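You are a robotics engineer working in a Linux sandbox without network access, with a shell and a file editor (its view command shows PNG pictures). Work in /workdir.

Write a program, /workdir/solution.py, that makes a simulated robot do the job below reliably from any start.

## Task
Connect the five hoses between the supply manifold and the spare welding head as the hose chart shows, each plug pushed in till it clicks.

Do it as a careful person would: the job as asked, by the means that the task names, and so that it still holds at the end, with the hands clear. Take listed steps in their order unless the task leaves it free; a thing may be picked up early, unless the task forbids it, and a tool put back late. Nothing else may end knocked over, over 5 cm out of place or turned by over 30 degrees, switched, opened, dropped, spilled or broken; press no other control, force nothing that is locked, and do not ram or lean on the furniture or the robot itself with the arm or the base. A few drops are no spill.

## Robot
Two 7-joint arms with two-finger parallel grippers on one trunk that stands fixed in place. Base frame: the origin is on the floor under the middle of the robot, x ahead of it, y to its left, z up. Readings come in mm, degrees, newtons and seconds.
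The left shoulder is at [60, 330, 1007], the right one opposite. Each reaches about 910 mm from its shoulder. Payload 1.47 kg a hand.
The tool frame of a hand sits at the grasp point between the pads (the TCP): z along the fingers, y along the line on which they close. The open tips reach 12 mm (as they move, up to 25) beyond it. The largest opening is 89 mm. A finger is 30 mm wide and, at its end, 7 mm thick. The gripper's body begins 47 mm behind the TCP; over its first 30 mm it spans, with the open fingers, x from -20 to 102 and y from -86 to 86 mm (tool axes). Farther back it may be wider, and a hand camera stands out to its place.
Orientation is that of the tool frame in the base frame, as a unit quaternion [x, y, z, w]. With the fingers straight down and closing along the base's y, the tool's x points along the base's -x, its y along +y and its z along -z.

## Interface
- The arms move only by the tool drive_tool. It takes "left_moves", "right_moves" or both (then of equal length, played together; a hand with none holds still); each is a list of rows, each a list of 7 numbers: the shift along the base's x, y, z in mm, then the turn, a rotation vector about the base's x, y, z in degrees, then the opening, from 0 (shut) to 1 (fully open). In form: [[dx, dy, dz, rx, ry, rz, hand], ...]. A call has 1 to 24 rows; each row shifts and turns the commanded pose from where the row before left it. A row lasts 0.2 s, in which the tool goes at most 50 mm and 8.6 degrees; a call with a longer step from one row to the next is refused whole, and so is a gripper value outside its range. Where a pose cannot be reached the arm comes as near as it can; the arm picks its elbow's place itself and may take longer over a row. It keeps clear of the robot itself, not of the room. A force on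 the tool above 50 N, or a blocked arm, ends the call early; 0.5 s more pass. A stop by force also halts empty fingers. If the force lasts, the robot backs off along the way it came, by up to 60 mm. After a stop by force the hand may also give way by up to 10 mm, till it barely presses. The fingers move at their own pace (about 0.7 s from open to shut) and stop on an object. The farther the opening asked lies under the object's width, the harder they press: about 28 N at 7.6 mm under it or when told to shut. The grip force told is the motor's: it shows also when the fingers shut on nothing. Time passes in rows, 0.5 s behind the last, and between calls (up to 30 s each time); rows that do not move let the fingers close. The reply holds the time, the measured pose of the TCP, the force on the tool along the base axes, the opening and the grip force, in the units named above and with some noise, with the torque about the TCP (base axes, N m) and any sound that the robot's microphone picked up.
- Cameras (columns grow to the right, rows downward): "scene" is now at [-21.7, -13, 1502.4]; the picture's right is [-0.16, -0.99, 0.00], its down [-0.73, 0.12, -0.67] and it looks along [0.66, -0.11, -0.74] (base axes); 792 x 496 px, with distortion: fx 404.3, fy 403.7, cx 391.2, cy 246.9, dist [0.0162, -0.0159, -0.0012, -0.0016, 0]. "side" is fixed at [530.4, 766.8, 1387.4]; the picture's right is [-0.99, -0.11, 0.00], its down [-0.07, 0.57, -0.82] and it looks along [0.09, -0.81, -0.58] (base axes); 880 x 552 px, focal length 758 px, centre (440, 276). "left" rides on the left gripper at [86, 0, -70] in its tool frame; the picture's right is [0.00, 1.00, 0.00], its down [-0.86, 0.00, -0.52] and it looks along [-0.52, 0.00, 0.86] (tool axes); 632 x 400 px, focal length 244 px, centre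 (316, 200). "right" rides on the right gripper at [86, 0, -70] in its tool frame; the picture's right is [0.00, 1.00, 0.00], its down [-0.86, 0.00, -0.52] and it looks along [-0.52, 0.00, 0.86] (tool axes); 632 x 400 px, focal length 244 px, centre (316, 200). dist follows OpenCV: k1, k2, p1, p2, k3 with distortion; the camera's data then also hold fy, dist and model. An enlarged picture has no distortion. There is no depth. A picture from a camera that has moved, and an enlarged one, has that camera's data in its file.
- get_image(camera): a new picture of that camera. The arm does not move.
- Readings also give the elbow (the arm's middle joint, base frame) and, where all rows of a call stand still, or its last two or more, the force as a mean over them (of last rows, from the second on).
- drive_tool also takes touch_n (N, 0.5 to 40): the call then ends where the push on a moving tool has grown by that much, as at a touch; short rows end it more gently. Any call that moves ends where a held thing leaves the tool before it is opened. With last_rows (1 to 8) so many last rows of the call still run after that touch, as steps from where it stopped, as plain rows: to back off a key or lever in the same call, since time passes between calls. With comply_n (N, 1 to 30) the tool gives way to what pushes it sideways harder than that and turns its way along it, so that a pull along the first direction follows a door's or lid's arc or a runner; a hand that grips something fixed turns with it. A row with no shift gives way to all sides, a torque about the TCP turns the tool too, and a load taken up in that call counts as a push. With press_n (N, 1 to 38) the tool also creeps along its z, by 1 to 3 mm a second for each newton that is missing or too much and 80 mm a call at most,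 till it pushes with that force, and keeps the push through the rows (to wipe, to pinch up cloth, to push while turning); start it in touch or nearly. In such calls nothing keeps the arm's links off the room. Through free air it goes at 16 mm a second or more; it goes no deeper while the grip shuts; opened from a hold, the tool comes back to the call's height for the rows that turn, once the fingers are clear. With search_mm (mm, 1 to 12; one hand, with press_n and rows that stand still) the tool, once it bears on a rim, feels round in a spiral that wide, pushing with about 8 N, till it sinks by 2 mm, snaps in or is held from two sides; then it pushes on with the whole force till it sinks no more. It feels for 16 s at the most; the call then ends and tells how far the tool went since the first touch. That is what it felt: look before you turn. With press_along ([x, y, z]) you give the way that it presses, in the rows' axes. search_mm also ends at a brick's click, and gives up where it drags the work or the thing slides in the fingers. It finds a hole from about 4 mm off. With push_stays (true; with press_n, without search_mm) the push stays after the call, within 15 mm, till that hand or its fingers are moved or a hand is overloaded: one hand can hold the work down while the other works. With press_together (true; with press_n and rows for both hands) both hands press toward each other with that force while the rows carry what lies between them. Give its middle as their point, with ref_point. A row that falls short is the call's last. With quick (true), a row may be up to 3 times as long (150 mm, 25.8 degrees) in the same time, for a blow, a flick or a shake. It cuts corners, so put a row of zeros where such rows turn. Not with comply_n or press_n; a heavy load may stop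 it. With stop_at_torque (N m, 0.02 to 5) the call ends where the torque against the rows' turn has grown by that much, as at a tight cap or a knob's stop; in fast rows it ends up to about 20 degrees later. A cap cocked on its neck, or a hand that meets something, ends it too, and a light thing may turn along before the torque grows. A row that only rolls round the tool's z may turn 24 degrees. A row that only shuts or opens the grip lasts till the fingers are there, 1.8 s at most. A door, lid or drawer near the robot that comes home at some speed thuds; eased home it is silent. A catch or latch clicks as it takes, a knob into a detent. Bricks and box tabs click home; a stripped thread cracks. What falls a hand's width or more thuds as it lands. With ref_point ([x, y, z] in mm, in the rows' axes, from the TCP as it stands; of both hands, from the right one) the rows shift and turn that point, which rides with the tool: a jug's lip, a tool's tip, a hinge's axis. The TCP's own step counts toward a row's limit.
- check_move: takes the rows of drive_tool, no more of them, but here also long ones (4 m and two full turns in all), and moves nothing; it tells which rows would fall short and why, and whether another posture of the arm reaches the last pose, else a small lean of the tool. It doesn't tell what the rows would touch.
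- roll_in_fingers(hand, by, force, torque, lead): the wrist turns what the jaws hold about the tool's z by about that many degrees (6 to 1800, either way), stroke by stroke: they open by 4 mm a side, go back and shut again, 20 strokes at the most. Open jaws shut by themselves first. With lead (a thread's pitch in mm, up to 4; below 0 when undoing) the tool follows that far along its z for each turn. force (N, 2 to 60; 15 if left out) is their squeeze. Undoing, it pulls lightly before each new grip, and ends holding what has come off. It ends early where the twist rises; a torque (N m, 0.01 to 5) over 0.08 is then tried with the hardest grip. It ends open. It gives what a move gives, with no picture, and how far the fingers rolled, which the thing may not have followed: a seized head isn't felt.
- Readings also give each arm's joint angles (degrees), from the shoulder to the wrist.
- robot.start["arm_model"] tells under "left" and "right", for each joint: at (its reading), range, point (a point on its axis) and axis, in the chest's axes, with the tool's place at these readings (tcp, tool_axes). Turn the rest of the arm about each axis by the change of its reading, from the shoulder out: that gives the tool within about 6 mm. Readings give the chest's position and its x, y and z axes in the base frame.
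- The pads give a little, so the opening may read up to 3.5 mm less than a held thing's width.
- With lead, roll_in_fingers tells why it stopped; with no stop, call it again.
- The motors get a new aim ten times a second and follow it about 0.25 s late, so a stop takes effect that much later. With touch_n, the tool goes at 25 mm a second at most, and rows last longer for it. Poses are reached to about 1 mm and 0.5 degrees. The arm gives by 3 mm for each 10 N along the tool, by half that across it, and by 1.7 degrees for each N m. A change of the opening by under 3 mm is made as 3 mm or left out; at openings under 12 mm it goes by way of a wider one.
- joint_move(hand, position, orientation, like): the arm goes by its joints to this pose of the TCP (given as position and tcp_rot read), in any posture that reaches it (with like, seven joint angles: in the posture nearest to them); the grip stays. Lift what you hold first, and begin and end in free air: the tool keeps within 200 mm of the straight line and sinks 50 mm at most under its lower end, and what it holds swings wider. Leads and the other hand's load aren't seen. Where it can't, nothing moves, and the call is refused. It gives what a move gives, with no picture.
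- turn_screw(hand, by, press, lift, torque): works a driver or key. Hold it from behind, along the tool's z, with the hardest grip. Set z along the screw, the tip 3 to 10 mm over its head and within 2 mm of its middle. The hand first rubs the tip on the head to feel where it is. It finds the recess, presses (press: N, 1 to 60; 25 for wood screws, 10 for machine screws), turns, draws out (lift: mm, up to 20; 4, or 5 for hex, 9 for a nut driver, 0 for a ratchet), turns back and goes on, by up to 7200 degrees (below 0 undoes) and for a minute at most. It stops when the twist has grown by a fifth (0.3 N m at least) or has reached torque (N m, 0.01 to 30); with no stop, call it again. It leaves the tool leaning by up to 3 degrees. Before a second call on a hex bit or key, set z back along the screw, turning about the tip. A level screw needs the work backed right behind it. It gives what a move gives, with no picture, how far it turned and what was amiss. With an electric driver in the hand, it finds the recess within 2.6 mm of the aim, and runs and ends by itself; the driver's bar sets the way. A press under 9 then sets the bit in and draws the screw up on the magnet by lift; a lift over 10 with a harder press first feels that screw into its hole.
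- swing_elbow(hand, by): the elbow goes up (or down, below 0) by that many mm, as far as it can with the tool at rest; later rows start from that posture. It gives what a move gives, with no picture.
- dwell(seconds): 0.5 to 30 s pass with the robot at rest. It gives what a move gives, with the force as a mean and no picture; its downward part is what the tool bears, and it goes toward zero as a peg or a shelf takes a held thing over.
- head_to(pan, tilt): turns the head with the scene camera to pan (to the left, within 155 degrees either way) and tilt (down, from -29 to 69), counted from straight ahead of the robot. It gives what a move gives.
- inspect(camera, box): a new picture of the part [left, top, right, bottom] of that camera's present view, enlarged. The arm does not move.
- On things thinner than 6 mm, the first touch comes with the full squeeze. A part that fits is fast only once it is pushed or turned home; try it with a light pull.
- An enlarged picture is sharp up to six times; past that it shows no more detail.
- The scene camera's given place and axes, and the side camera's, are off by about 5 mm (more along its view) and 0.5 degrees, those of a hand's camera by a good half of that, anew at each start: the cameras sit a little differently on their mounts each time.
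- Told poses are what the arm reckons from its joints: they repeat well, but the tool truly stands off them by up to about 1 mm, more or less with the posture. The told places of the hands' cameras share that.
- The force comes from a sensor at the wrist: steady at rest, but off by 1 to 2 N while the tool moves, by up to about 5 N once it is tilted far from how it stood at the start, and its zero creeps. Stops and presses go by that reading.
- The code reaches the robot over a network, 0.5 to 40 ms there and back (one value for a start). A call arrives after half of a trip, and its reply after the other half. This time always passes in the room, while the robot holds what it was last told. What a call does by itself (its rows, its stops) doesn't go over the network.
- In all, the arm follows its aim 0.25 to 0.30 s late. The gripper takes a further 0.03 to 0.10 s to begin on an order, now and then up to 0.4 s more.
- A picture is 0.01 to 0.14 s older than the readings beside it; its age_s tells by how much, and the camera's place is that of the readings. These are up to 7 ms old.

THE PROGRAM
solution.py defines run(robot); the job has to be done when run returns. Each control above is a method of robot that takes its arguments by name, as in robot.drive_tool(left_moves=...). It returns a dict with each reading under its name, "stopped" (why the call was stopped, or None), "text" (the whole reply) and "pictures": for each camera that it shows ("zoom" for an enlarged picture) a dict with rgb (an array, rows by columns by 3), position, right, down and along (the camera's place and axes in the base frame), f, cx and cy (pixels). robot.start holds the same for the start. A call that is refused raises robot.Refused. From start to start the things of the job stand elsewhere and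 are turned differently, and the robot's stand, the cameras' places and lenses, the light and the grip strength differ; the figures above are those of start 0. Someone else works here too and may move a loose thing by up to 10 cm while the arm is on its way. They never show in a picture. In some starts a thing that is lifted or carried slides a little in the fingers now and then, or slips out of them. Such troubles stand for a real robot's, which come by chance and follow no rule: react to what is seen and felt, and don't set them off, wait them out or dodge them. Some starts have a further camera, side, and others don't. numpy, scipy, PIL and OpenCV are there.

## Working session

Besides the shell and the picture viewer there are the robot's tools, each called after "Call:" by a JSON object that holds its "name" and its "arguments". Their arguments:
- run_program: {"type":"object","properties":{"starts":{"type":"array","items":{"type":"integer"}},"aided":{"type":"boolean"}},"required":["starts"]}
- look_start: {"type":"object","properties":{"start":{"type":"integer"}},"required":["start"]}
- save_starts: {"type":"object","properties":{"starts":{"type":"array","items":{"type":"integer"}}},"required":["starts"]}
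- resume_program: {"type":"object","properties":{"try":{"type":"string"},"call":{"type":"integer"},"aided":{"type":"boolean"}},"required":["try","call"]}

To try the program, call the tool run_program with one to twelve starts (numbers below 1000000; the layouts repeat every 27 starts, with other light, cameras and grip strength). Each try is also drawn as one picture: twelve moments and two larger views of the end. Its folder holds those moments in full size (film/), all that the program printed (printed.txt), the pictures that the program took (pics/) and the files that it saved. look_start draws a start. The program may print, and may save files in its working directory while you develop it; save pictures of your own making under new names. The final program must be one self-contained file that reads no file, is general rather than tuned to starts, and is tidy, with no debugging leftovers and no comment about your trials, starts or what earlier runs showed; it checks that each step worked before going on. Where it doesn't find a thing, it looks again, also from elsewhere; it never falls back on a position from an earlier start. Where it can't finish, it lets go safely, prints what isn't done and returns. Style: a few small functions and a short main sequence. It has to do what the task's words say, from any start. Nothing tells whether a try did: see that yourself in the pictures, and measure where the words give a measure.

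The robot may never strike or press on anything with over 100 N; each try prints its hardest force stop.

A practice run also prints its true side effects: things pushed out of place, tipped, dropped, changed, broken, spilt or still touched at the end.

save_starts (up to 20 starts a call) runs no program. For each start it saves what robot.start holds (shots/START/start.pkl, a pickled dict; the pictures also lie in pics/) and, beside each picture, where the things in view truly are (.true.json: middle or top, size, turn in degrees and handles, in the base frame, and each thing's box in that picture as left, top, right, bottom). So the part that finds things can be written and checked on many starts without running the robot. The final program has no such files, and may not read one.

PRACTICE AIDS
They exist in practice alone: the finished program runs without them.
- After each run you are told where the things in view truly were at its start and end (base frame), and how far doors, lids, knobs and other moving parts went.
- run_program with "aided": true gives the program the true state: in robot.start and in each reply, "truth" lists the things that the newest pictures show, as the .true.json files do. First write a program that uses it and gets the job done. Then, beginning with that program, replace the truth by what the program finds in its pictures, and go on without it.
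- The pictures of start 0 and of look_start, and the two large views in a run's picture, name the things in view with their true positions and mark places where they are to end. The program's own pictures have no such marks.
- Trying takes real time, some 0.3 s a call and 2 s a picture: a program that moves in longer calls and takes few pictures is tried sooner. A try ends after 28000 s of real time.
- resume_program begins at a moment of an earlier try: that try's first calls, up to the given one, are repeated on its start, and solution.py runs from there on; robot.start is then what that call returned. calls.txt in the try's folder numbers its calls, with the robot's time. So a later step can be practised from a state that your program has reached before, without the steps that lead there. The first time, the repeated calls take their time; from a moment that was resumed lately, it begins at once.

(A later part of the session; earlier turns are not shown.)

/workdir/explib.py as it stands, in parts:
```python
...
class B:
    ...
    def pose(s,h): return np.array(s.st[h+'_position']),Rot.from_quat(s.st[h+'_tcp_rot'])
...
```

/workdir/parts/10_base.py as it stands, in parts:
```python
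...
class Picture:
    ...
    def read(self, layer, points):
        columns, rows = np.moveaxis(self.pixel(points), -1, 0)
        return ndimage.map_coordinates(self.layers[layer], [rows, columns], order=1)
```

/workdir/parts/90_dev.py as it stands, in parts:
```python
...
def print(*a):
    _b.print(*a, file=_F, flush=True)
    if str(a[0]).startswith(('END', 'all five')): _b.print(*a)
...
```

Call:
{"name": "run_program", "arguments": {"starts": [0,1,2,4,5,7,8,10,13,17,19,21], "aided": true}}

```text
start 0: the program ran to its end; ended at 1019 s after 379 calls; force stops 0; side effects: none; picture: runs/028_start0/film.png
truly, at the start (base frame, mm): blue hose middle [695.0, 156.0, 746.0]; blue hose plug middle [771.0, 22.0, 747.0], turned -30.0 degrees; blue hose plug middle [731.0, 43.0, 747.0], turned 149.0 degrees; red hose middle [672.0, -244.0, 744.0]; red hose plug middle [634.0, -102.0, 747.0], turned -150.0 degrees; red hose plug middle [673.0, -79.0, 747.0], turned 37.0 degrees; green hose middle [630.0, 154.0, 744.0]; green hose plug middle [686.0, -1.0, 747.0], turned -36.0 degrees; green hose plug middle [641.0, -11.0, 747.0], turned -126.0 degrees; yellow hose middle [570.0, -135.0, 744.0]; yellow hose plug middle [525.0, 23.0, 747.0], turned 48.0 degrees; yellow hose plug middle [570.0, 29.0, 747.0], turned 151.0 degrees; white hose middle [781.0, -374.0, 744.0]; white hose plug middle [625.0, -425.0, 747.0], turned -92.0 degrees; white hose plug middle [617.0, -380.0, 747.0], turned 100.0 degrees
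truly, at the end (base frame, mm): blue hose middle [604.0, 127.0, 766.0]; blue hose plug middle [718.0, -64.0, 798.0], turned 86.0 degrees; blue hose plug middle [718.0, 268.0, 798.0], turned 91.0 degrees; red hose middle [586.0, 54.0, 769.0]; red hose plug middle [717.0, -112.0, 797.0], turned 77.0 degrees; red hose plug middle [717.0, 220.0, 798.0], turned -90.0 degrees; green hose middle [633.0, 77.0, 784.0]; green hose plug middle [718.0, 315.0, 798.0], turned 92.0 degrees; green hose plug middle [718.0, -160.0, 798.0], turned 89.0 degrees; yellow hose middle [583.0, -48.0, 780.0]; yellow hose plug middle [718.0, 124.0, 798.0], turned -89.0 degrees; yellow hose plug middle [718.0, -208.0, 798.0], turned -88.0 degrees; white hose middle [607.0, -43.0, 789.0]; white hose plug middle [718.0, 172.0, 798.0], turned -89.0 degrees; white hose plug middle [718.0, -256.0, 798.0], turned -70.0 degrees
all five hoses are connected
END calls 379 clock 1019.0 real 2305

start 1: the program ran to its end; ended at 1158 s after 421 calls; force stops 0; side effects: white hose b is still touched; picture: runs/028_start1/film.png
truly, at the start (base frame, mm): blue hose middle [622.0, 285.0, 744.0]; blue hose plug middle [690.0, 135.0, 747.0], turned -123.0 degrees; blue hose plug middle [646.0, 122.0, 747.0], turned -21.0 degrees; red hose middle [655.0, -107.0, 744.0]; red hose plug middle [576.0, 41.0, 747.0], turned -175.0 degrees; red hose plug middle [622.0, 46.0, 747.0], turned 7.0 degrees; green hose middle [528.0, 337.0, 744.0]; green hose plug middle [575.0, 179.0, 747.0], turned -131.0 degrees; green hose plug middle [529.0, 172.0, 747.0], turned -29.0 degrees; yellow hose middle [642.0, -200.0, 744.0]; yellow hose plug middle [556.0, -67.0, 747.0], turned -147.0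 degrees; yellow hose plug middle [594.0, -40.0, 747.0], turned 37.0 degrees; white hose middle [762.0, -518.0, 744.0]; white hose plug middle [604.0, -469.0, 747.0], turned 66.0 degrees; white hose plug middle [624.0, -428.0, 747.0], turned 67.0 degrees
truly, at the end (base frame, mm): blue hose middle [580.0, 103.0, 781.0]; blue hose plug middle [718.0, -64.0, 798.0], turned -91.0 degrees; blue hose plug middle [718.0, 268.0, 798.0], turned 91.0 degrees; red hose middle [579.0, 43.0, 778.0]; red hose plug middle [711.0, 219.0, 797.0], turned -85.0 degrees; red hose plug middle [718.0, -112.0, 798.0], turned -84.0 degrees; green hose middle [637.0, 80.0, 799.0]; green hose plug middle [718.0, 316.0, 798.0], turned 92.0 degrees; green hose plug middle [718.0, -160.0, 798.0], turned 88.0 degrees; yellow hose middle [582.0, -41.0, 789.0]; yellow hose plug middle [718.0, -208.0, 798.0], turned 90.0 degrees; yellow hose plug middle [713.0, 124.0, 797.0], turned 63.0 degrees; white hose middle [612.0, -421.0, 899.0]; white hose plug middle [466.0, -428.0, 724.0], turned 80.0 degrees; white hose plug middle [624.0, -311.0, 1086.0], turned 41.0 degrees
END calls 420 clock 1157.1 real 2276

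start 2: the program ran to its end; ended at 1151 s after 485 calls; force stops 0; side effects: white hose a on the floor; white hose b on the floor; picture: runs/028_start2/film.png
truly, at the start (base frame, mm): blue hose middle [700.0, 157.0, 744.0]; blue hose plug middle [788.0, 16.0, 747.0], turned 5.0 degrees; blue hose plug middle [742.0, 11.0, 747.0], turned -173.0 degrees; red hose middle [594.0, -140.0, 744.0]; red hose plug middle [595.0, 25.0, 747.0], turned 117.0 degrees; red hose plug middle [641.0, 18.0, 747.0], turned 60.0 degrees; green hose middle [698.0, 242.0, 746.0]; green hose plug middle [688.0, 74.0, 747.0], turned -3.0 degrees; green hose plug middle [649.0, 100.0, 747.0], turned 125.0 degrees; yellow hose middle [675.0, -256.0, 745.0]; yellow hose plug middle [655.0, -93.0, 747.0], turned -1.0 degrees; yellow hose plug middle [692.0, -93.0, 747.0], turned 0.0 degrees; white hose middle [739.0, -340.0, 744.0]; white hose plug middle [608.0, -442.0, 747.0], turned 124.0 degrees; white hose plug middle [585.0, -395.0, 747.0], turned 26.0 degrees
truly, at the end (base frame, mm): blue hose middle [586.0, 91.0, 772.0]; blue hose plug middle [718.0, 268.0, 798.0], turned -89.0 degrees; blue hose plug middle [718.0, -64.0, 798.0], turned -83.0 degrees; red hose middle [582.0, 61.0, 780.0]; red hose plug middle [718.0, 220.0, 798.0], turned -89.0 degrees; red hose plug middle [718.0, -112.0, 798.0], turned 90.0 degrees; green hose middle [624.0, 78.0, 795.0]; green hose plug middle [718.0, -160.0, 798.0], turned 89.0 degrees; green hose plug middle [718.0, 315.0, 798.0], turned 92.0 degrees; yellow hose middle [586.0, -38.0, 774.0]; yellow hose plug middle [718.0, -208.0, 798.0], turned -84.0 degrees; yellow hose plug middle [718.0, 124.0,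 798.0], turned -90.0 degrees; white hose middle [398.0, -245.0, 4.0]; white hose plug middle [459.0, -72.0, 7.0], turned 146.0 degrees; white hose plug middle [586.0, -239.0, 7.0], turned -79.0 degrees
END calls 484 clock 1151.0 real 2172

start 4: the program ran to its end; ended at 1155 s after 449 calls; force stops 0; side effects: yellow hose a on the floor; yellow hose b on the floor; picture: runs/028_start4/film.png
truly, at the start (base frame, mm): blue hose middle [659.0, 76.0, 763.0]; blue hose plug middle [735.0, 35.0, 747.0], turned -27.0 degrees; blue hose plug middle [693.0, 58.0, 750.0], turned -38.0 degrees; red hose middle [695.0, -221.0, 744.0]; red hose plug middle [629.0, -72.0, 747.0], turned -172.0 degrees; red hose plug middle [672.0, -55.0, 747.0], turned 175.0 degrees; green hose middle [665.0, 181.0, 744.0]; green hose plug middle [609.0, 26.0, 747.0], turned 154.0 degrees; green hose plug middle [568.0, 48.0, 747.0], turned -28.0 degrees; yellow hose middle [494.0, -171.0, 739.0]; yellow hose plug middle [539.0, -13.0, 747.0], turned -27.0 degrees; yellow hose plug middle [581.0, -32.0, 747.0], turned -25.0 degrees; white hose middle [739.0, -390.0, 744.0]; white hose plug middle [585.0, -448.0, 747.0], turned 136.0 degrees; white hose plug middle [575.0, -404.0, 747.0], turned -109.0 degrees
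truly, at the end (base frame, mm): blue hose middle [613.0, 120.0, 773.0]; blue hose plug middle [712.0, 268.0, 798.0], turned 89.0 degrees; blue hose plug middle [718.0, -64.0, 798.0], turned -91.0 degrees; red hose middle [584.0, 55.0, 778.0]; red hose plug middle [718.0, -112.0, 798.0], turned -91.0 degrees; red hose plug middle [718.0, 220.0, 798.0], turned 91.0 degrees; green hose middle [628.0, 78.0, 789.0]; green hose plug middle [718.0, 315.0, 798.0], turned -91.0 degrees; green hose plug middle [718.0, -160.0, 798.0], turned 88.0 degrees; yellow hose middle [425.0, -147.0, 4.0]; yellow hose plug middle [435.0, 40.0, 7.0], turned -51.0 degrees; yellow hose plug middle [246.0, -79.0, 8.0], turned -41.0 degrees; white hose middle [618.0, -42.0, 796.0]; white hose plug middle [718.0, -256.0, 798.0], turned -76.0 degrees; white hose plug middle [718.0, 172.0, 798.0], turned -90.0 degrees; hose chart middle [934.0, -61.0, 873.0], turned -87.0 degrees
END calls 448 clock 1150.4 real 2302

start 5: the program ran to its end; ended at 1152 s after 477 calls; force stops 0; side effects: blue hose is still touched; picture: runs/028_start5/film.png
truly, at the start (base frame, mm): blue hose middle [701.0, 283.0, 744.0]; blue hose plug middle [688.0, 116.0, 747.0], turned -135.0 degrees; blue hose plug middle [645.0, 132.0, 747.0], turned 166.0 degrees; red hose middle [696.0, -224.0, 744.0]; red hose plug middle [647.0, -81.0, 747.0], turned -155.0 degrees; red hose plug middle [687.0, -58.0, 747.0], turned -179.0 degrees; green hose middle [512.0, 243.0, 743.0]; green hose plug middle [568.0, 88.0, 747.0], turned 12.0 degrees; green hose plug middle [523.0, 78.0, 747.0], turned 12.0 degrees; yellow hose middle [584.0, -223.0, 744.0]; yellow hose plug middle [543.0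, -64.0, 747.0], turned 46.0 degrees; yellow hose plug middle [589.0, -59.0, 747.0], turned 149.0 degrees; white hose middle [722.0, -491.0, 744.0]; white hose plug middle [573.0, -421.0, 747.0], turned 84.0 degrees; white hose plug middle [598.0, -382.0, 747.0], turned -160.0 degrees
truly, at the end (base frame, mm): blue hose middle [582.0, 100.0, 775.0]; blue hose plug middle [718.0, -64.0, 798.0], turned 90.0 degrees; blue hose plug middle [712.0, 268.0, 797.0], turned -79.0 degrees; red hose middle [592.0, 66.0, 771.0]; red hose plug middle [718.0, -112.0, 797.0], turned 74.0 degrees; red hose plug middle [718.0, 220.0, 798.0], turned -90.0 degrees; green hose middle [620.0, 78.0, 792.0]; green hose plug middle [713.0, 315.0, 798.0], turned -82.0 degrees; green hose plug middle [713.0, -159.0, 798.0], turned 88.0 degrees; yellow hose middle [582.0, -51.0, 776.0]; yellow hose plug middle [718.0, 124.0, 798.0], turned -89.0 degrees; yellow hose plug middle [713.0, -208.0, 797.0], turned -80.0 degrees; white hose middle [620.0, -42.0, 803.0]; white hose plug middle [718.0, -256.0, 797.0], turned -79.0 degrees; white hose plug middle [718.0, 172.0, 798.0], turned -89.0 degrees; hose chart middle [1055.0, 62.0, 873.0], turned -93.0 degrees
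END calls 476 clock 1151.0 real 2165

start 7: the program ran to its end; ended at 1143 s after 434 calls; force stops 0; side effects: none; picture: runs/028_start7/film.png
truly, at the start (base frame, mm): blue hose middle [601.0, 273.0, 745.0]; blue hose plug middle [671.0, 125.0, 747.0], turned -161.0 degrees; blue hose plug middle [607.0, 106.0, 747.0], turned -175.0 degrees; red hose middle [524.0, -118.0, 743.0]; red hose plug middle [568.0, 41.0, 747.0], turned -24.0 degrees; red hose plug middle [610.0, 22.0, 747.0], turned -24.0 degrees; green hose middle [576.0, 341.0, 746.0]; green hose plug middle [597.0, 177.0, 753.0], turned -9.0 degrees; green hose plug middle [503.0, 184.0, 747.0], turned -18.0 degrees; yellow hose middle [664.0, -151.0, 747.0]; yellow hose plug middle [667.0, -33.0, 747.0], turned 53.0 degrees; yellow hose plug middle [703.0, -4.0, 747.0], turned 38.0 degrees; white hose middle [697.0, -444.0, 744.0]; white hose plug middle [534.0, -423.0, 747.0], turned 115.0 degrees; white hose plug middle [546.0, -379.0, 747.0], turned -143.0 degrees
truly, at the end (base frame, mm): blue hose middle [580.0, 104.0, 776.0]; blue hose plug middle [718.0, -64.0, 798.0], turned 88.0 degrees; blue hose plug middle [718.0, 268.0, 798.0], turned -92.0 degrees; red hose middle [587.0, 69.0, 773.0]; red hose plug middle [717.0, -112.0, 798.0], turned -61.0 degrees; red hose plug middle [717.0, 220.0, 797.0], turned -91.0 degrees; green hose middle [641.0, 78.0, 793.0]; green hose plug middle [718.0, -159.0, 798.0], turned 88.0 degrees; green hose plug middle [718.0, 315.0, 798.0], turned -75.0 degrees; yellow hose middle [591.0, -36.0, 785.0]; yellow hose plug middle [718.0, 124.0, 798.0], turned -88.0 degrees; yellow hose plug middle [718.0, -208.0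, 798.0], turned 89.0 degrees; white hose middle [610.0, -42.0, 802.0]; white hose plug middle [718.0, -256.0, 798.0], turned 78.0 degrees; white hose plug middle [718.0, 172.0, 798.0], turned -90.0 degrees
all five hoses are connected
END calls 434 clock 1142.7 real 2499

start 8: the program ran to its end; ended at 961 s after 387 calls; force stops 0; side effects: none; picture: runs/028_start8/film.png
truly, at the start (base frame, mm): blue hose middle [691.0, 295.0, 769.0]; blue hose plug middle [685.0, 135.0, 747.0], turned -16.0 degrees; blue hose plug middle [640.0, 147.0, 747.0], turned -16.0 degrees; red hose middle [526.0, -129.0, 744.0]; red hose plug middle [545.0, 35.0, 747.0], turned -12.0 degrees; red hose plug middle [589.0, 23.0, 747.0], turned -2.0 degrees; green hose middle [624.0, 332.0, 744.0]; green hose plug middle [583.0, 172.0, 747.0], turned 170.0 degrees; green hose plug middle [540.0, 190.0, 747.0], turned -117.0 degrees; yellow hose middle [681.0, -100.0, 744.0]; yellow hose plug middle [651.0, 62.0, 747.0], turned 42.0 degrees; yellow hose plug middle [697.0, 63.0, 747.0], turned 145.0 degrees; white hose middle [771.0, -376.0, 744.0]; white hose plug middle [630.0, -460.0, 747.0], turned 153.0 degrees; white hose plug middle [612.0, -418.0, 747.0], turned -104.0 degrees
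truly, at the end (base frame, mm): blue hose middle [600.0, 80.0, 790.0]; blue hose plug middle [718.0, -64.0, 798.0], turned 89.0 degrees; blue hose plug middle [718.0, 268.0, 798.0], turned 73.0 degrees; red hose middle [583.0, 49.0, 783.0]; red hose plug middle [718.0, -112.0, 798.0], turned 90.0 degrees; red hose plug middle [718.0, 220.0, 798.0], turned -76.0 degrees; green hose middle [635.0, 78.0, 797.0]; green hose plug middle [718.0, -159.0, 798.0], turned 88.0 degrees; green hose plug middle [712.0, 315.0, 797.0], turned -75.0 degrees; yellow hose middle [583.0, -36.0, 779.0]; yellow hose plug middle [718.0, 124.0, 798.0], turned -95.0 degrees; yellow hose plug middle [718.0, -208.0, 798.0], turned 89.0 degrees; white hose middle [614.0, -43.0, 804.0]; white hose plug middle [718.0, -256.0, 798.0], turned -56.0 degrees; white hose plug middle [718.0, 172.0, 798.0], turned -89.0 degrees
END calls 387 clock 961.0 real 1976

start 10: the program ran to its end; ended at 1153 s after 429 calls; force stops 0; side effects: none; picture: runs/028_start10/film.png
truly, at the start (base frame, mm): blue hose middle [691.0, 252.0, 744.0]; blue hose plug middle [697.0, 87.0, 747.0], turned -146.0 degrees; blue hose plug middle [651.0, 92.0, 747.0], turned -43.0 degrees; red hose middle [621.0, -210.0, 744.0]; red hose plug middle [623.0, -45.0, 747.0], turned 31.0 degrees; red hose plug middle [669.0, -52.0, 747.0], turned 134.0 degrees; green hose middle [538.0, 213.0, 744.0]; green hose plug middle [581.0, 54.0, 747.0], turned -133.0 degrees; green hose plug middle [536.0, 48.0, 747.0], turned -30.0 degrees; yellow hose middle [513.0, -215.0, 744.0]; yellow hose plug middle [514.0, -50.0, 747.0], turned -8.0 degrees; yellow hose plug middle [560.0, -57.0, 747.0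], turned -8.0 degrees; white hose middle [814.0, -349.0, 744.0]; white hose plug middle [695.0, -463.0, 747.0], turned 166.0 degrees; white hose plug middle [668.0, -426.0, 747.0], turned -91.0 degrees
truly, at the end (base frame, mm): blue hose middle [587.0, 95.0, 779.0]; blue hose plug middle [718.0, -64.0, 798.0], turned 90.0 degrees; blue hose plug middle [718.0, 268.0, 798.0], turned -72.0 degrees; red hose middle [581.0, 56.0, 776.0]; red hose plug middle [718.0, -112.0, 798.0], turned -91.0 degrees; red hose plug middle [718.0, 220.0, 798.0], turned -90.0 degrees; green hose middle [625.0, 75.0, 793.0]; green hose plug middle [717.0, 316.0, 798.0], turned -89.0 degrees; green hose plug middle [718.0, -159.0, 798.0], turned 88.0 degrees; yellow hose middle [583.0, -38.0, 774.0]; yellow hose plug middle [718.0, 124.0, 798.0], turned 60.0 degrees; yellow hose plug middle [718.0, -208.0, 798.0], turned 88.0 degrees; white hose middle [606.0, -43.0, 788.0]; white hose plug middle [718.0, 172.0, 798.0], turned -90.0 degrees; white hose plug middle [718.0, -256.0, 798.0], turned -87.0 degrees; hose chart middle [974.0, 116.0, 873.0], turned -72.0 degrees
END calls 428 clock 1151.5 real 2383

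start 13: the program ran to its end; ended at 1131 s after 450 calls; force stops 0; side effects: none; picture: runs/028_start13/film.png
truly, at the start (base frame, mm): blue hose middle [684.0, 296.0, 744.0]; blue hose plug middle [695.0, 131.0, 747.0], turned -144.0 degrees; blue hose plug middle [649.0, 135.0, 747.0], turned -41.0 degrees; red hose middle [662.0, -139.0, 744.0]; red hose plug middle [671.0, 25.0, 747.0], turned 29.0 degrees; red hose plug middle [716.0, 16.0, 747.0], turned 131.0 degrees; green hose middle [585.0, 203.0, 744.0]; green hose plug middle [586.0, 38.0, 747.0], turned -148.0 degrees; green hose plug middle [540.0, 44.0, 747.0], turned -45.0 degrees; yellow hose middle [570.0, -196.0, 744.0]; yellow hose plug middle [582.0, -32.0, 747.0], turned 28.0 degrees; yellow hose plug middle [627.0, -42.0, 747.0], turned 131.0 degrees; white hose middle [724.0, -396.0, 744.0]; white hose plug middle [564.0, -434.0, 747.0], turned 136.0 degrees; white hose plug middle [560.0, -389.0, 747.0], turned -122.0 degrees
truly, at the end (base frame, mm): blue hose middle [582.0, 96.0, 776.0]; blue hose plug middle [712.0, -64.0, 797.0], turned 94.0 degrees; blue hose plug middle [718.0, 268.0, 798.0], turned -77.0 degrees; red hose middle [589.0, 61.0, 773.0]; red hose plug middle [718.0, -112.0, 798.0], turned -59.0 degrees; red hose plug middle [718.0, 220.0, 798.0], turned -91.0 degrees; green hose middle [632.0, 77.0, 796.0]; green hose plug middle [718.0, -160.0, 798.0], turned 89.0 degrees; green hose plug middle [718.0, 316.0, 798.0], turned -87.0 degrees; yellow hose middle [582.0, -46.0, 780.0]; yellow hose plug middle [718.0, -208.0, 798.0], turned -91.0 degrees; yellow hose plug middle [718.0, 123.0, 798.0], turned -88.0 degrees; white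 hose middle [618.0, -42.0, 807.0]; white hose plug middle [718.0, -256.0, 798.0], turned -85.0 degrees; white hose plug middle [718.0, 172.0, 798.0], turned -90.0 degrees
END calls 450 clock 1130.5 real 2236

start 17: the program ran to its end; ended at 1153 s after 423 calls; force stops 0; side effects: green hose is still touched; picture: runs/028_start17/film.png
truly, at the start (base frame, mm): blue hose middle [708.0, 357.0, 745.0]; blue hose plug middle [694.0, 191.0, 747.0], turned 171.0 degrees; blue hose plug middle [680.0, 202.0, 747.0], turned 179.0 degrees; red hose middle [713.0, -209.0, 786.0]; red hose plug middle [653.0, -84.0, 747.0], turned 32.0 degrees; red hose plug middle [693.0, -60.0, 747.0], turned 31.0 degrees; green hose middle [653.0, 316.0, 746.0]; green hose plug middle [583.0, 173.0, 749.0], turned 123.0 degrees; green hose plug middle [556.0, 186.0, 747.0], turned 141.0 degrees; yellow hose middle [626.0, -225.0, 744.0]; yellow hose plug middle [538.0, -85.0, 747.0], turned 152.0 degrees; yellow hose plug middle [581.0, -66.0, 747.0], turned 89.0 degrees; white hose middle [700.0, -384.0, 744.0]; white hose plug middle [544.0, -436.0, 747.0], turned -132.0 degrees; white hose plug middle [535.0, -390.0, 747.0], turned 165.0 degrees
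truly, at the end (base frame, mm): blue hose middle [582.0, 101.0, 784.0]; blue hose plug middle [718.0, -64.0, 798.0], turned -91.0 degrees; blue hose plug middle [718.0, 268.0, 798.0], turned 92.0 degrees; red hose middle [628.0, 71.0, 786.0]; red hose plug middle [718.0, -112.0, 798.0], turned -84.0 degrees; red hose plug middle [718.0, 220.0, 798.0], turned -86.0 degrees; green hose middle [635.0, -267.0, 981.0]; green hose plug middle [628.0, -284.0, 833.0], turned -41.0 degrees; green hose plug middle [660.0, -204.0, 812.0], turned -42.0 degrees; yellow hose middle [584.0, -40.0, 784.0]; yellow hose plug middle [718.0, -208.0, 798.0], turned -4.0 degrees; yellow hose plug middle [718.0, 124.0, 798.0], turned -90.0 degrees; white hose middle [618.0, -43.0, 803.0]; white hose plug middle [718.0, -256.0, 798.0], turned 79.0 degrees; white hose plug middle [718.0, 172.0, 798.0], turned -89.0 degrees
END calls 422 clock 1151.6 real 2477

start 19: the program ran to its end; ended at 1162 s after 396 calls; force stops 0; side effects: red hose a is still touched; picture: runs/028_start19/film.png
truly, at the start (base frame, mm): blue hose middle [612.0, 336.0, 744.0]; blue hose plug middle [663.0, 179.0, 747.0], turned -130.0 degrees; blue hose plug middle [618.0, 171.0, 747.0], turned -27.0 degrees; red hose middle [686.0, -54.0, 745.0]; red hose plug middle [637.0, 54.0, 747.0], turned 5.0 degrees; red hose plug middle [683.0, 58.0, 747.0], turned -175.0 degrees; green hose middle [526.0, 213.0, 744.0]; green hose plug middle [572.0, 55.0, 747.0], turned -132.0 degrees; green hose plug middle [526.0, 48.0, 747.0], turned -29.0 degrees; yellow hose middle [701.0, -172.0, 750.0]; yellow hose plug middle [653.0, -32.0, 748.0], turned 24.0 degrees; yellow hose plug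 middle [691.0, -7.0, 747.0], turned 11.0 degrees; white hose middle [719.0, -346.0, 744.0]; white hose plug middle [575.0, -426.0, 747.0], turned -90.0 degrees; white hose plug middle [558.0, -383.0, 747.0], turned 136.0 degrees
truly, at the end (base frame, mm): blue hose middle [580.0, 106.0, 777.0]; blue hose plug middle [718.0, -64.0, 798.0], turned -91.0 degrees; blue hose plug middle [718.0, 268.0, 798.0], turned 102.0 degrees; red hose middle [581.0, 233.0, 803.0]; red hose plug middle [622.0, 391.0, 857.0], turned -67.0 degrees; red hose plug middle [657.0, 115.0, 748.0], turned 60.0 degrees; green hose middle [526.0, 214.0, 744.0]; green hose plug middle [571.0, 56.0, 747.0], turned -168.0 degrees; green hose plug middle [535.0, 51.0, 747.0], turned -141.0 degrees; yellow hose middle [604.0, -60.0, 798.0]; yellow hose plug middle [717.0, -208.0, 798.0], turned -80.0 degrees; yellow hose plug middle [717.0, 124.0, 798.0], turned -89.0 degrees; white hose middle [720.0, -347.0, 744.0]; white hose plug middle [576.0, -426.0, 747.0], turned 114.0 degrees; white hose plug middle [568.0, -401.0, 747.0], turned -64.0 degrees; hose chart middle [986.0, 115.0, 873.0], turned -74.0 degrees
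END calls 395 clock 1158.4 real 2242

start 21: the program ran to its end; ended at 1038 s after 378 calls; force stops 0; side effects: none; picture: runs/028_start21/film.png
truly, at the start (base frame, mm): blue hose middle [652.0, 204.0, 746.0]; blue hose plug middle [710.0, 49.0, 747.0], turned -167.0 degrees; blue hose plug middle [666.0, 40.0, 747.0], turned -168.0 degrees; red hose middle [668.0, -255.0, 744.0]; red hose plug middle [643.0, -92.0, 747.0], turned 41.0 degrees; red hose plug middle [689.0, -92.0, 747.0], turned 144.0 degrees; green hose middle [640.0, 276.0, 746.0]; green hose plug middle [547.0, 142.0, 747.0], turned 19.0 degrees; green hose plug middle [534.0, 152.0, 747.0], turned -34.0 degrees; yellow hose middle [498.0, -176.0, 741.0]; yellow hose plug middle [561.0, -24.0, 747.0], turned -31.0 degrees; yellow hose plug middle [600.0, -47.0, 747.0], turned -31.0 degrees; white hose middle [793.0, -340.0, 744.0]; white hose plug middle [672.0, -452.0, 747.0], turned 165.0 degrees; white hose plug middle [646.0, -415.0, 747.0], turned -92.0 degrees
truly, at the end (base frame, mm): blue hose middle [587.0, 120.0, 772.0]; blue hose plug middle [717.0, -64.0, 798.0], turned 90.0 degrees; blue hose plug middle [718.0, 268.0, 798.0], turned -82.0 degrees; red hose middle [588.0, 57.0, 766.0]; red hose plug middle [718.0, -112.0, 798.0], turned -60.0 degrees; red hose plug middle [718.0, 220.0, 798.0], turned -90.0 degrees; green hose middle [626.0, 77.0, 787.0]; green hose plug middle [718.0, 315.0, 798.0], turned -88.0 degrees; green hose plug middle [718.0, -159.0, 798.0], turned 70.0 degrees; yellow hose middle [587.0, -48.0, 776.0]; yellow hose plug middle [718.0, -208.0, 797.0], turned 91.0 degrees; yellow hose plug middle [718.0, 124.0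, 798.0], turned -80.0 degrees; white hose middle [607.0, -44.0, 779.0]; white hose plug middle [718.0, 172.0, 798.0], turned -89.0 degrees; white hose plug middle [718.0, -256.0, 797.0], turned -80.0 degrees
all five hoses are connected
END calls 378 clock 1037.9 real 2106
```

```bash
cd /workdir; cat > tmp/ov2.py <<'EOF'
import sys,re,glob
for run in sorted(glob.glob('runs/%s_start*'%sys.argv[1]),key=lambda r:int(r.split('start')[1])):
    if len(sys.argv)>2 and run.split('start')[1] not in sys.argv[2:]: continue
    o=run.split('_')[1]+':'
    for l in open(run+'/log.txt'):
        m=re.search(r'#(\d+) t(\d+) best_spot -> Spot\((\S+) (\w+) (\w)\w+->(\w+)',l)
        if m: o+='\n  #%s t%s %s %s %s'%(m[1],m[2],m[4],m[5],m[6] if m[6]!='plug' else '')+(' REDO' if m[3]=='12.0' else '')
        elif 'best_spot -> None' in l: o+='\n  check'
        elif 'push_home' in l: o+=' +' if 'True' in l else ' -'
        elif 'seat_gap' in l:
            v=l.split()[-1]
            if v=='None' or float(v)>1.2: o+=' g'+v[:3]
        elif l.startswith('setback'): o+=' !'+re.sub(r'the |\(stopped in row|the force on.*','',l[9:].strip())[:55]
        elif 'SOUND' in l: o+=' ['+re.sub(r'.*heard','',l.strip())[:14]+']'
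        elif 'REFUSED' in l: o+=' REFUSED'
        elif ' P12 ' in l: o+=' S'
        elif l.startswith(('not done','all five')): o+=' '+l.strip()
    print(o if len(sys.argv)>2 else o.replace('\n  ',' | '))
EOF
python3 tmp/ov2.py 028
```

```text
start0: | #26 t34 blue l HOSE S + - gNon | #106 t276 blue r  S + | #134 t343 red r  [: thud']] S + + | #188 t490 green r HOSE !right hand did not arrive  15 (right hand): force on to | #208 t550 green r  S + + | #265 t710 yellow r HOSE S + S + | #320 t862 white r  + S + | check all five hoses are connected
start1: | #26 t32 blue l  !left hand did not arrive  24 (left hand): force on tool | #54 t126 blue l  + + | #106 t268 red r  - S + g6.9 - g7.6 - g7.1 | #190 t472 yellow r  !hanging yellow plug is not seen | #239 t627 yellow r HOSE [: thud']] S S - S + g4.9 - g5.1 - g6.0 | #337 t909 green l HOSE S + + | #407 t1122 white r 
start2: | #26 t34 yellow r  [: thud, thud']] S + + | #79 t196 red l  S + + | #132 t343 blue l HOSE + + | #215 t593 green l  !fingers closed to 9.7 mm instead of on green plug | #232 t620 green l  !fingers closed to 9.7 mm instead of on green plug | #249 t647 green l HOSE !something lies under left hand | #265 t675 green l  !fingers closed to 9.7 mm instead of on green plug | #282 t701 green l HOSE + + | check | #362 t942 white r  !white plug is not where it was seen | check | #386 t983 white r  !white plug is not where it was seen | check | #410 t1026 white r  !white plug is not where it was seen | check | #434 t1069 white l  !no place to grip white hose where it was seen | check | #451 t1093 white r  !white plug is not where it was seen | check | #475 t1136 white r  !white plug is not where it was seen
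start4: | #26 t35 blue l HOSE [: thud']] !fingers closed to 8.0 mm instead of on blue plug | #89 t244 red r HOSE [: thud, thud']] [: thud']] S + + | #160 t469 blue r  S - + g5.4 - g6.8 - g6.4 | #236 t659 green l  S + + | #290 t816 white r  S - + g3.0 + | check | check g7.2 g1.4 g1.2 gNon g1.2 - g7.4 gNon - g6.6 gNon gNon | check | check g6.2 gNon - g6.2 gNon - g6.1 g1.4 g1.4 gNon g1.4 gNon | check | check g5.8 gNon -
start5: | #26 t33 red r  S + + | #79 t191 blue l  S - S + g5.3 - g5.5 - g5.5 | #155 t381 yellow r  !right hand did not arrive  3 (right hand): held thing l | #174 t416 yellow r  + S - g4.2 - g4.4 - g4.5 | #248 t614 green l  S - S - g5.5 - g6.6 - g6.4 g4.8 - g5.8 - g5.6 | #346 t852 white r  S + S + | check g5.5 g6.3 - - g5.7 g5.5 - - g5.9 g5.3 g5.6 g4.8 - - g5.6 g4.4 - - g5.4 g4.7 | check g5.5 g5.2
start7: | #26 t36 yellow r HOSE + S + | #113 t286 red r  + + | #166 t427 green l  + S + | #226 t581 blue l  !fingers closed to 12.2 mm instead of on blue plug | #264 t690 blue l HOSE !something lies under left hand | #281 t720 blue l HOSE !left hand did not arrive  9 (left hand): force on tool  | #298 t757 blue l HOSE + + | #373 t982 white r  S + + | check all five hoses are connected
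start8: | #26 t35 yellow l  S + + | #79 t187 blue l  + + | #131 t334 red l HOSE + + | #184 t480 green l  S - + g5.8 - g5.4 - g5.6 | #258 t668 white r  + + | check g5.4 - g5.0 - g5.2 | check g5.0 - g5.2 - g5.1 | check g5.2 - g5.0 - g5.0 not done: green hose to NOZZLE
start10: | #26 t34 blue l  S + + | #79 t183 red r  [: thud']] S + + | #150 t408 yellow l  S + + | #204 t561 green l  !green plug is not where it was seen | #216 t580 green l  !fingers closed to 4.0 mm instead of on green plug | #255 t704 green r  S + S + | #312 t863 white r  S + S + | check g1.4 g2.4 g3.0 g2.6 - - - g2.0 g2.6 g1.6 g3.0 g2.6 - - - - -
start13: | #26 t32 red r  S + + | #79 t180 blue l  + S - g4.8 - g4.6 - g4.7 | #154 t367 yellow r  S S + + | #231 t608 green l HOSE !left hand did not arrive  10 (left hand): force on tool | #254 t669 green l  S + S + | #309 t817 white r  S + + | check g1.4 g1.2 g5.3 - g5.0 - g4.3 | check g1.6 g1.2 - g1.2 g1.2 g1.2 g4.8 - g4.8 - g4.7 | check g4.3 - g4.9 - g4.8 not done: blue hose to WATER OUT
start17: | #26 t35 red r  + + | #78 t179 yellow r  + S + | #131 t323 green l  !hanging green plug is not seen | #181 t479 blue l HOSE + + | #251 t700 green l HOSE !something lies under left hand | #263 t724 green l HOSE !something lies under left hand | #275 t748 green l HOSE !something lies under left hand | #287 t773 white r  + - g2.4 + | #355 t947 green l HOSE !something lies under left hand | #367 t971 green r HOSE !hanging green plug is not seen | #412 t1119 green r HOSE
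start19: | #26 t34 blue l  !left hand did not arrive  24 (left hand): force on tool | #54 t130 yellow r  !hanging yellow plug is not seen | #100 t282 yellow r  + + | #166 t456 red r HOSE !right hand did not arrive  10 (right hand): force on to | #184 t507 red r  !hanging red plug is not seen | #231 t649 blue l  + + | #284 t794 red r HOSE !hanging red plug is not seen | #332 t940 red r HOSE !hanging red plug is not seen
start21: | #26 t35 blue l  !left hand did not arrive  3 (left hand): force on tool  | #55 t135 red r  + + | #108 t277 blue l  + + | #162 t425 yellow l  !left hand did not arrive  19 (left hand): force on tool | #183 t482 yellow l  S + + | #236 t627 green l HOSE + + | #319 t876 white r  + + | check all five hoses are connected
```

```bash
cd /workdir && cat > tmp/sh.sh <<'EOF'
#!/bin/bash
# tmp/sh.sh RUN from to : calls of a log, short
awk -v a=$2 -v b=$3 '{ if (match($0,/^ +[.#][0-9]+/)) { n=substr($0,RSTART,RLENGTH); gsub(/[ .#]/,"",n); n+=0 } if (n>=a && n<=b) print }' runs/$1/log.txt | sed -e 's/^ *//; s/the commanded pose.*//; s/stopped in row/st/; s/\.0\b//g; s/, /,/g; s/  */ /g' | if [ -z "$4" ]; then sed -e 's/ q\[[^]]*\]//'; else cat; fi | cut -c1-${W:-190}
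EOF
chmod +x tmp/sh.sh; grep -n 'push_home -> False' runs/028_start8/log.txt | head -1; tmp/sh.sh 028_start8 204 245
```

```text
294:  #223 t599 push_home -> False 
.204 inspect right p48 [('g',[615,70,907],5),('g',[627,19,1474],152)]
#204 t540 fit_sleeve -> Plug([616.8 67.6 912.4] yaw17.7 pitch-85 0.90) ERR [ 2.3 -2.2 -0.6] tilt 5
.205 t542 r n7 d[-138.6 138.9 -16.5] -> [488.3,-12.4,1113.1] F[0,-0.1,-0.2] gap89 
.206 inspect right p49 [('g',[615,70,907],5),('g',[627,20,1474],152)]
.207 t544 r n7 d[147. -49.9 -50.4] -> [634.3,-59.8,1064.3] F[-0.6,0.5,1.1] gap89 
.208 inspect right p50 [('g',[615,70,907],5),('g',[627,20,1474],152)]
#208 t544 fit_sleeve -> Plug([616.4 67.9 911.7] yaw37.4 pitch-84.3 1.00) ERR [ 1.8 -1.7 -1.3] tilt 5
.209 t546 r n4 d[ -36.4 31.1 -131.8] -> [599.1,-30.7,931.7] F[-0.4,-0.3,0.2] gap44.8 
.210 t550 r n9 d[ 13.3 79.9 -10. ] T7 -> [612.3,50,920.7] F[-0.3,-0.4,0.3] gap44.8 
.211 t551 r n1 d[0. 0. 0.] -> [612,49.8,921.3] F[-0.1,-0.5,0.2] gap13.4 
.212 t561 l n24 d[ -9.6 118.5 -204.7] T7 -> [598.6,156.5,1263.2] F[-0.3,0.2,0.1] gap14.1 
.212 t561 r n24 d[-10.4 -90.2 27.5] T7 -> [602.6,-41.6,947.1] F[-0.2,-0.2,0] gap13.4 
.213 t571 l n24 d[ -9.6 118.5 -204.7] T7 -> [589.9,273.2,1059.6] F[-0.6,0.1,0.3] gap14.1 
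.213 t571 r n24 d[-10.4 -90.2 27.5] T7 -> [593.4,-132.5,973.8] F[-0.2,-0.3,-0.2] gap13.4 
.214 t575 l n8 d[ -3.2 39.5 -68.2] T7 -> [586.6,312.8,991.8] F[-0.7,-0.2,-0.1] gap14.1 
.214 t575 r n8 d[ -3.5 -30.1 9.2] T7 -> [589.6,-163.5,983.1] F[-0.2,-0.1,-0.3] gap14.1 
.215 t582 l n16 d[ 74.9 1.5 -132.3] T7 -> [661.6,314.1,859.5] F[-1,-0.3,-0.1] gap14.1 
.215 t582 r n16 d[ 73. 2.9 -127.6] T7 -> [663,-159.4,854.8] F[-0.2,0.1,-0.3] gap13.4 
.216 t584 l n5 d[ 4.9 0.1 -40. ] T7 -> [665.8,314,818.8] F[-1,-0.4,0.1] gap14.1 
.216 t584 r n5 d[ 4.6 -1.2 -39.3] T7 -> [667.4,-161.1,814.4] F[-0.4,-0.5,-0.1] gap13.4 
.217 inspect left p51 [('g',[683,-160,795],90),('g',[684,314,799],91)]
#217 t584 fit_sleeve -> Plug([676.8 313.8 796.8] yaw-0.3 pitch0.2 1.00) ERR [-1.2 -0.3 -2.2] tilt 91
#217 t584 recheck_plug -> Plug([ 5.5 0.2 24. ] yaw-0 pitch13.4 1.00) 
.218 t585 l n3 d[14.6 0.4 1.2] -> [681.3,314.7,820.5] F[-0.9,-0.2,-0.4] gap14.1 
.219 t586 l n2 d[ 3.1 -0.3 -0.5] -> [684.3,314.9,819.5] F[-0.8,0,-0.3] gap14.1 
.220 t588 l n14 d[14. -0.1 0. ] T9 -> [686.3,313.8,818.7] F[-1.8,-0.4,-0.4] gap14.1 ['st 8 (left hand): TOUCH; 
.221 t595 l n2 d[0. 0. 0.] P12 -> [691.8,316.4,816.7] F[-1.8,-0.3,-0.3] gap14.1 ['the left tool went since the first touch: [5.3,2.6,-2.5]','st 2 (left hand): it sank and bears again,or is h
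.222 t598 l n10 d[0. 0. 0.] P30 -> [697.9,316.6,816.9] F[-32.1,-0.1,4.9] gap14.1 
.223 t599 l n5 d[0. 0. 0.] P1 -> [697.1,316.5,816.1] F[1.3,-0.6,-4] gap14.1 
#223 t599 push_home -> False 
.224 t600 l n1 d[0. 0. 0.] -> [697.2,316.5,816.3] F[-1.1,-0.3,0.1] gap25 
.225 t605 l n9 d[-18.8 1.8 88. ] T7 -> [678.7,318.9,906.6] F[-0.4,0.8,-0.2] gap25 
.226 t607 l n10 d[-338.7 161.1 93.4] -> [338.4,478.9,999.2] F[-0.9,0.4,0] gap88.3 
.227 inspect right p52 [('g',[683,-160,796],90),('g',[712,315,797],93)]
#227 t607 fit_sleeve -> Plug([ 677.2 -161.3 794.4] yaw-0 pitch0 1.00) ERR [ 0.2 -1.3 -1.6] tilt 90
#227 t607 recheck_plug -> Plug([ 5.5 0.1 21.6] yaw-0 pitch11.9 1.00) 
.228 t609 r n4 d[15.4 0.6 3.3] -> [682.8,-160.7,817.6] F[-0.6,-0.2,0.1] gap13.4 
.229 t610 r n2 d[4. 0.2 0.1] -> [686.6,-160.2,818.6] F[-0.5,-0.4,0.4] gap13.4 
.230 t613 r n14 d[14. -0. 0.] T9 -> [697,-160.8,817.5] F[-1.1,-0.5,-0.4] gap13.4 ['st 14 (right hand): TOUCH; 
.231 t616 r n10 d[0. 0. 0.] P30 -> [703.5,-160.5,817.8] F[-32.9,-5.9,3.4] gap14.1 ['heard: snap']
.232 t617 r n5 d[0. 0. 0.] P1 -> [702.9,-160.9,817] F[-1.9,-0.5,-5.7] gap13.4 
#232 t617 push_home -> True 
.233 t620 r n1 d[0. 0. 0.] -> [703,-160.8,817.2] F[-0.3,-0.6,0.4] gap25 
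.234 t624 r n9 d[-17.6 -0.1 88.3] T7 -> [685.5,-160.6,908.6] F[-0.3,-0.7,0] gap25 
.235 t627 r n12 d[-345.5 -319.4 91.4] -> [339.2,-479.7,999.9] F[-0.2,-0.1,0.4] gap88.3 
.236 t630 l n11 d[ 317. -260.8 -104.9] -> [656.2,218.9,894.4] F[-0.7,0.3,0.3] gap88.3 
.237 inspect left p53 [('g',[711,315,797],92)]
#237 t630 seat_gap -> 5.800000000000026 
.238 t631 l n4 d[ 13.1 95.3 -11. ] -> [669.2,313.7,884.2] F[-1.2,0.4,0.1] gap25.6 
.239 t635 l n9 d[ 0.1 0.5 -70.8] T7 -> [669.4,314.6,813.5] F[-0.9,0,0.5] gap25.6 
.240 t636 l n1 d[0. 0. 0.] -> [669.2,314.4,813] F[-1.9,-0.2,0.3] gap4.8 
.241 t638 l n10 d[0. 0. 0.] P30 -> [673,315,810.6] F[-32.2,1.1,2.6] gap4.8 
.242 t640 l n5 d[0. 0. 0.] P1 -> [669.7,314.6,813.5] F[-2.1,-0.3,-0.1] gap4.8 
#242 t640 push_home -> False 
.243 t641 l n1 d[0. 0. 0.] -> [669.9,314.7,813.6] F[-1,0.4,-0.1] gap25 
.244 t645 l n9 d[-18.8 0.8 88. ] T7 -> [650.4,315.4,901.4] F[-0.5,0.3,0.2] gap25 
.245 t647 l n3 d[ 5. -97.3 -7.1] -> [655.5,218.6,894.2] F[-0.8,0.3,0.1] gap89 
```

```bash
cd /workdir && cat > tmp/push.py <<'EOF'
import sys,re,glob,ast
import numpy as np
np.set_printoptions(precision=1,suppress=True)
for run in sorted(glob.glob('runs/%s_start*'%sys.argv[1]),key=lambda r:int(r.split('start')[1])):
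    L=open(run+'/log.txt').read().split('\n');st=None
    for i,l in enumerate(L):
        if 'recheck_plug' in l:
            m=re.search(r'ERR \[(.*?)\] tilt (\d+)',L[i-1]);h=re.search(r'Plug\(\[(.*?)\].*pitch(\S+)',l)
            st=dict(E=m[1].split() if m else '',t=m[2] if m else '',H=h[1].split(),p=h[2],ev=[]);k=0
        m=re.search(r'\.(\d+) t\d+ ([lr]) n\d+ d\[.*?\] (T9 |P12 |P30 |P1 |)-> (\[.*?\]) F(\[.*?\]) gap(\S+)',l)
        if m and st is not None:
            p=np.array(ast.literal_eval(m[4]));F=np.array(ast.literal_eval(m[5]));k+=1
            if k==2: p0=p
            if m[3]: st['ev'].append('%s(%s)%s'%(m[3].strip(),','.join('%.1f'%v for v in p-p0-[2,0,0]),'F%d,%d,%d'%tuple(F) if m[3]=='P30 ' else ''))
        if 'push_home' in l and st:
            ok='True' in l
            if not ok or (len(sys.argv)>2 and np.random.rand()<float(sys.argv[2])): print(run.split('start')[1],re.search(r'#\d+',l)[0],'OK ' if ok else 'NO ',h and '', 'E',','.join(st['E']),'t',st['t'],'H',','.join(st['H']),'p',st['p'],' '.join(st['ev']))
            st=None
EOF
python3 tmp/push.py 028 0.25 | sort -k3,3 -s
```

```text
0 #97 NO   E 22.1,-2.8,-7.7 t 94 H 9.,2.4,20. p 40.1 T9(11.5,-0.2,-0.2) P30(20.0,0.3,2.8)F-33,-9,5 P1(19.5,0.1,2.3)
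1 #153 NO   E -0.7,0.3,-1.3 t 84 H 6.1,0.1,18.8 p 12.5 T9(5.0,-0.1,-0.3) P30(6.9,-0.3,0.6)F-31,0,3 P1(6.6,-0.3,-0.5)
1 #301 NO   E -1.6,-0.1,-3.2 t 93 H 3.,-0.2,16.5 p 12.4 T9(-1.4,-0.1,-0.7) P12(6.6,1.1,-7.2) P30(9.9,0.8,-6.3)F-33,7,6 P1(9.6,1.1,-6.6)
4 #199 NO   E -0.6,-1.3,-0.8 t 91 H 8.5,0.5,22. p 29.8 T9(1.4,0.0,0.6) P12(7.6,0.2,0.8) P30(11.2,-0.1,1.3)F-32,1,6 P1(10.9,0.0,0.8)
4 #331 NO   E -3.6,-0.8,-5.4 t 89 H 1.8,0.3,18.4 p 11.9 T9(0.5,-0.6,-0.7) P12(9.8,-1.1,3.7) P30(15.2,-1.0,3.0)F-29,5,3 P1(14.4,-1.0,2.4)
5 #118 NO   E -1.6,0.2,-3.4 t 91 H 4.,0.3,24.2 p 12.3 T9(-0.5,-0.5,-0.3) P12(7.4,0.3,-4.5) P30(11.5,0.4,-4.3)F-32,0,5 P1(11.0,0.4,-4.8)
5 #222 NO   E -5.4,-0.7,-0.9 t 95 H 1.9,0.6,21.7 p 12.9 T9(3.0,-0.5,-0.6) P12(6.9,1.6,4.0) P30(9.2,2.0,4.3)F-32,-3,0 P1(8.1,1.5,3.5)
5 #287 NO   E -1.9,-0.2,-3.8 t 95 H 4.1,0.2,25.3 p 12.5 T9(-1.2,-0.3,-0.7) P12(6.6,1.1,-4.1) P30(10.6,1.1,-3.6)F-30,1,4 P1(10.2,0.9,-3.7)
5 #298 NO   E -0.8,-0.6,-1.1 t 89 H 7.2,0.2,21.2 p 11.9 T9(1.6,0.1,0.3) P12(9.3,0.9,1.7) P30(11.4,1.1,2.0)F-33,-2,5 P1(10.5,0.8,1.3)
8 #223 NO   E -1.2,-0.3,-2.2 t 91 H 5.5,0.2,24. p 13.4 T9(0.0,-1.1,-0.8) P12(5.5,1.5,-2.8) P30(11.6,1.7,-2.6)F-32,0,4 P1(10.8,1.6,-3.4)
13 #128 NO   E 0.6,-0.2,-0.8 t 88 H 4.9,0.2,19.2 p 12.5 T9(3.7,0.1,1.2) P12(10.3,-0.2,2.5) P30(13.2,0.6,2.3)F-32,-8,5 P1(11.8,-0.1,1.7)
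17 #337 NO   E -2.1,-0.8,-4.9 t 89 H -0.9,0.5,21.8 p 10.8 T9(9.1,-0.1,-0.9) P30(13.0,0.3,-0.2)F-33,1,4 P1(12.4,0.2,-0.9)
0 #182 OK   E -0.5,-1.2,-2.4 t 90 H 6.1,0.6,24.3 p 11.0 T9(7.7,0.6,-1.3) P30(19.5,0.5,-1.5)F-27,-5,-1 P1(18.6,0.5,-1.9)
0 #249 OK   E -1.3,-0.3,-1.6 t 89 H 4.6,-0.,21.6 p 12.4 T9(1.4,-0.1,0.1) P12(9.2,0.3,1.8) P30(15.5,0.1,1.8)F-30,-2,1 P1(15.2,0.4,1.2)
0 #314 OK   E -2.8,-0.5,-2.8 t 90 H 4.6,0.,24.9 p 11.4 T9(-1.1,0.6,-0.5) P12(8.5,1.2,-1.5) P30(19.6,1.3,-2.1)F-29,-4,2 P1(18.8,1.0,-2.6)
2 #127 OK   E 0.2,-1.6,-1.5 t 89 H 6.3,0.3,23. p 12.1 T9(9.0,0.2,-0.2) P30(16.4,0.5,-0.4)F-32,-6,3 P1(15.8,0.3,-1.2)
4 #155 OK   E -0.8,-0.3,-1.3 t 89 H 5.1,-0.1,19.5 p 12.2 T9(6.7,-1.0,0.5) P30(14.9,-0.7,0.6)F-32,-5,2 P1(14.7,-0.7,0.0)
4 #275 OK   E -1.1,-0.9,-1.9 t 82 H 3.,0.1,26.6 p 13.0 T9(-1.8,0.0,0.4) P12(4.3,0.7,2.8) P30(16.8,0.2,1.5)F-31,1,-2 P1(15.9,0.7,1.5)
4 #340 OK   E -4.7,0.7,-3.3 t 90 H 1.5,-0.6,24.2 p 11.1 T9(4.9,0.4,-0.1) P30(13.5,0.5,-0.3)F-30,1,1 P1(12.9,0.5,-0.9)
7 #97 OK   E -2.1,0.6,-1.3 t 90 H 6.1,-0.2,21.8 p 13.4 T9(8.5,1.0,-1.0) P30(15.2,0.7,-0.7)F-30,5,-1 P1(14.7,0.8,-1.3)
7 #108 OK   E -0.4,-0.9,-0.7 t 90 H 7.6,0.8,20.3 p 11.8 T9(2.2,-0.4,0.3) P12(9.2,-0.3,1.0) P30(16.4,-0.3,0.9)F-32,-4,4 P1(15.4,-0.4,-0.1)
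7 #422 OK   E -0.4,-0.1,-1.6 t 90 H 2.6,0.3,24.3 p 11.0 T9(9.3,1.1,-0.5) P30(18.1,0.9,-0.6)F-30,0,2 P1(17.1,0.7,-1.0)
8 #117 OK   E -0.7,-0.1,-0.9 t 90 H 5.7,0.3,24.3 p 11.8 T9(8.0,1.4,-1.8) P30(19.7,1.2,-1.5)F-30,4,-1 P1(19.1,1.4,-2.2)
8 #179 OK   E 0.7,-0.8,-1.1 t 90 H 5.4,-0.1,22.3 p 12.0 T9(5.9,0.2,-0.8) P30(14.5,0.8,-0.2)F-32,-7,4 P1(13.9,0.4,-0.7)
8 #232 OK   E 0.2,-1.3,-1.6 t 90 H 5.5,0.1,21.6 p 11.9 T9(8.4,-0.6,-1.1) P30(14.9,-0.3,-0.8)F-32,-5,3 P1(14.3,-0.7,-1.6)
10 #145 OK   E -0.3,-0.6,-0.5 t 90 H 4.2,-0.5,19.8 p 12.3 T9(8.9,1.7,0.3) P30(15.6,1.9,0.4)F-32,-4,4 P1(15.2,1.8,-0.4)
10 #189 OK   E 0.8,0.5,-0.1 t 91 H 4.2,-0.1,24.4 p 12.4 T9(-1.8,-0.2,0.7) P12(7.7,-2.6,4.6) P30(16.9,-2.4,4.7)F-31,4,2 P1(16.0,-2.4,3.9)
10 #199 OK   E 0.,-1.,-1. t 90 H 6.,-0.5,22.5 p 11.9 T9(8.5,1.1,-1.4) P30(15.5,1.4,-1.2)F-33,-2,4 P1(14.8,1.0,-2.1)
10 #352 OK   E 0.5,1.3,-2.1 t 90 H 7.7,-0.3,22.8 p 12.1 T9(-1.9,0.0,0.3) P12(7.1,-1.1,2.8) P30(14.5,-1.4,2.0)F-32,5,3 P1(13.6,-1.1,1.1)
10 #362 OK   E -0.2,-0.6,-3.1 t 94 H 2.7,-0.2,25.1 p 15.2 T9(0.5,0.5,-0.1) P12(10.3,2.7,-3.0) P30(18.9,2.7,-2.5)F-32,0,4 P1(18.0,3.0,-3.2)
13 #217 OK   E -1.,-0.4,-1.8 t 94 H -0.5,0.4,15.3 p 12.0 T9(-2.1,-0.6,-0.9) P12(5.7,-0.6,-4.7) P30(12.7,-0.7,-3.7)F-32,6,6 P1(12.0,-0.6,-4.3)
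13 #294 OK   E -0.,-0.5,-0.1 t 91 H 6.2,-0.1,20.2 p 24.4 T9(1.3,-0.4,0.8) P12(9.0,-0.7,1.9) P30(17.3,-0.4,2.3)F-31,0,5 P1(16.9,-0.3,1.9)
21 #93 OK   E 0.3,0.8,-0.7 t 90 H 5.5,0.6,19.4 p 12.3 T9(8.0,-1.6,-0.4) P30(14.2,-1.3,0.0)F-30,0,1 P1(13.8,-1.5,-0.6)
21 #147 OK   E -0.,0.6,-1.5 t 92 H 5.1,0.2,23.2 p 16.8 T9(8.2,0.0,-2.2) P30(16.9,-0.2,-1.2)F-31,1,4 P1(16.0,0.1,-1.9)
21 #222 OK   E -0.,1.2,-2.3 t 91 H 4.1,0.1,24.4 p 13.1 T9(-0.4,-0.7,-0.4) P12(8.9,0.6,-2.5) P30(18.2,0.3,-1.8)F-32,6,2 P1(17.5,0.4,-2.8)
21 #231 OK   E -1.,0.5,-2.8 t 93 H 6.5,0.2,23. p 12.2 T9(8.5,-1.1,-0.2) P30(16.1,-0.8,0.7)F-33,-6,5 P1(14.7,-1.1,-0.3)
```

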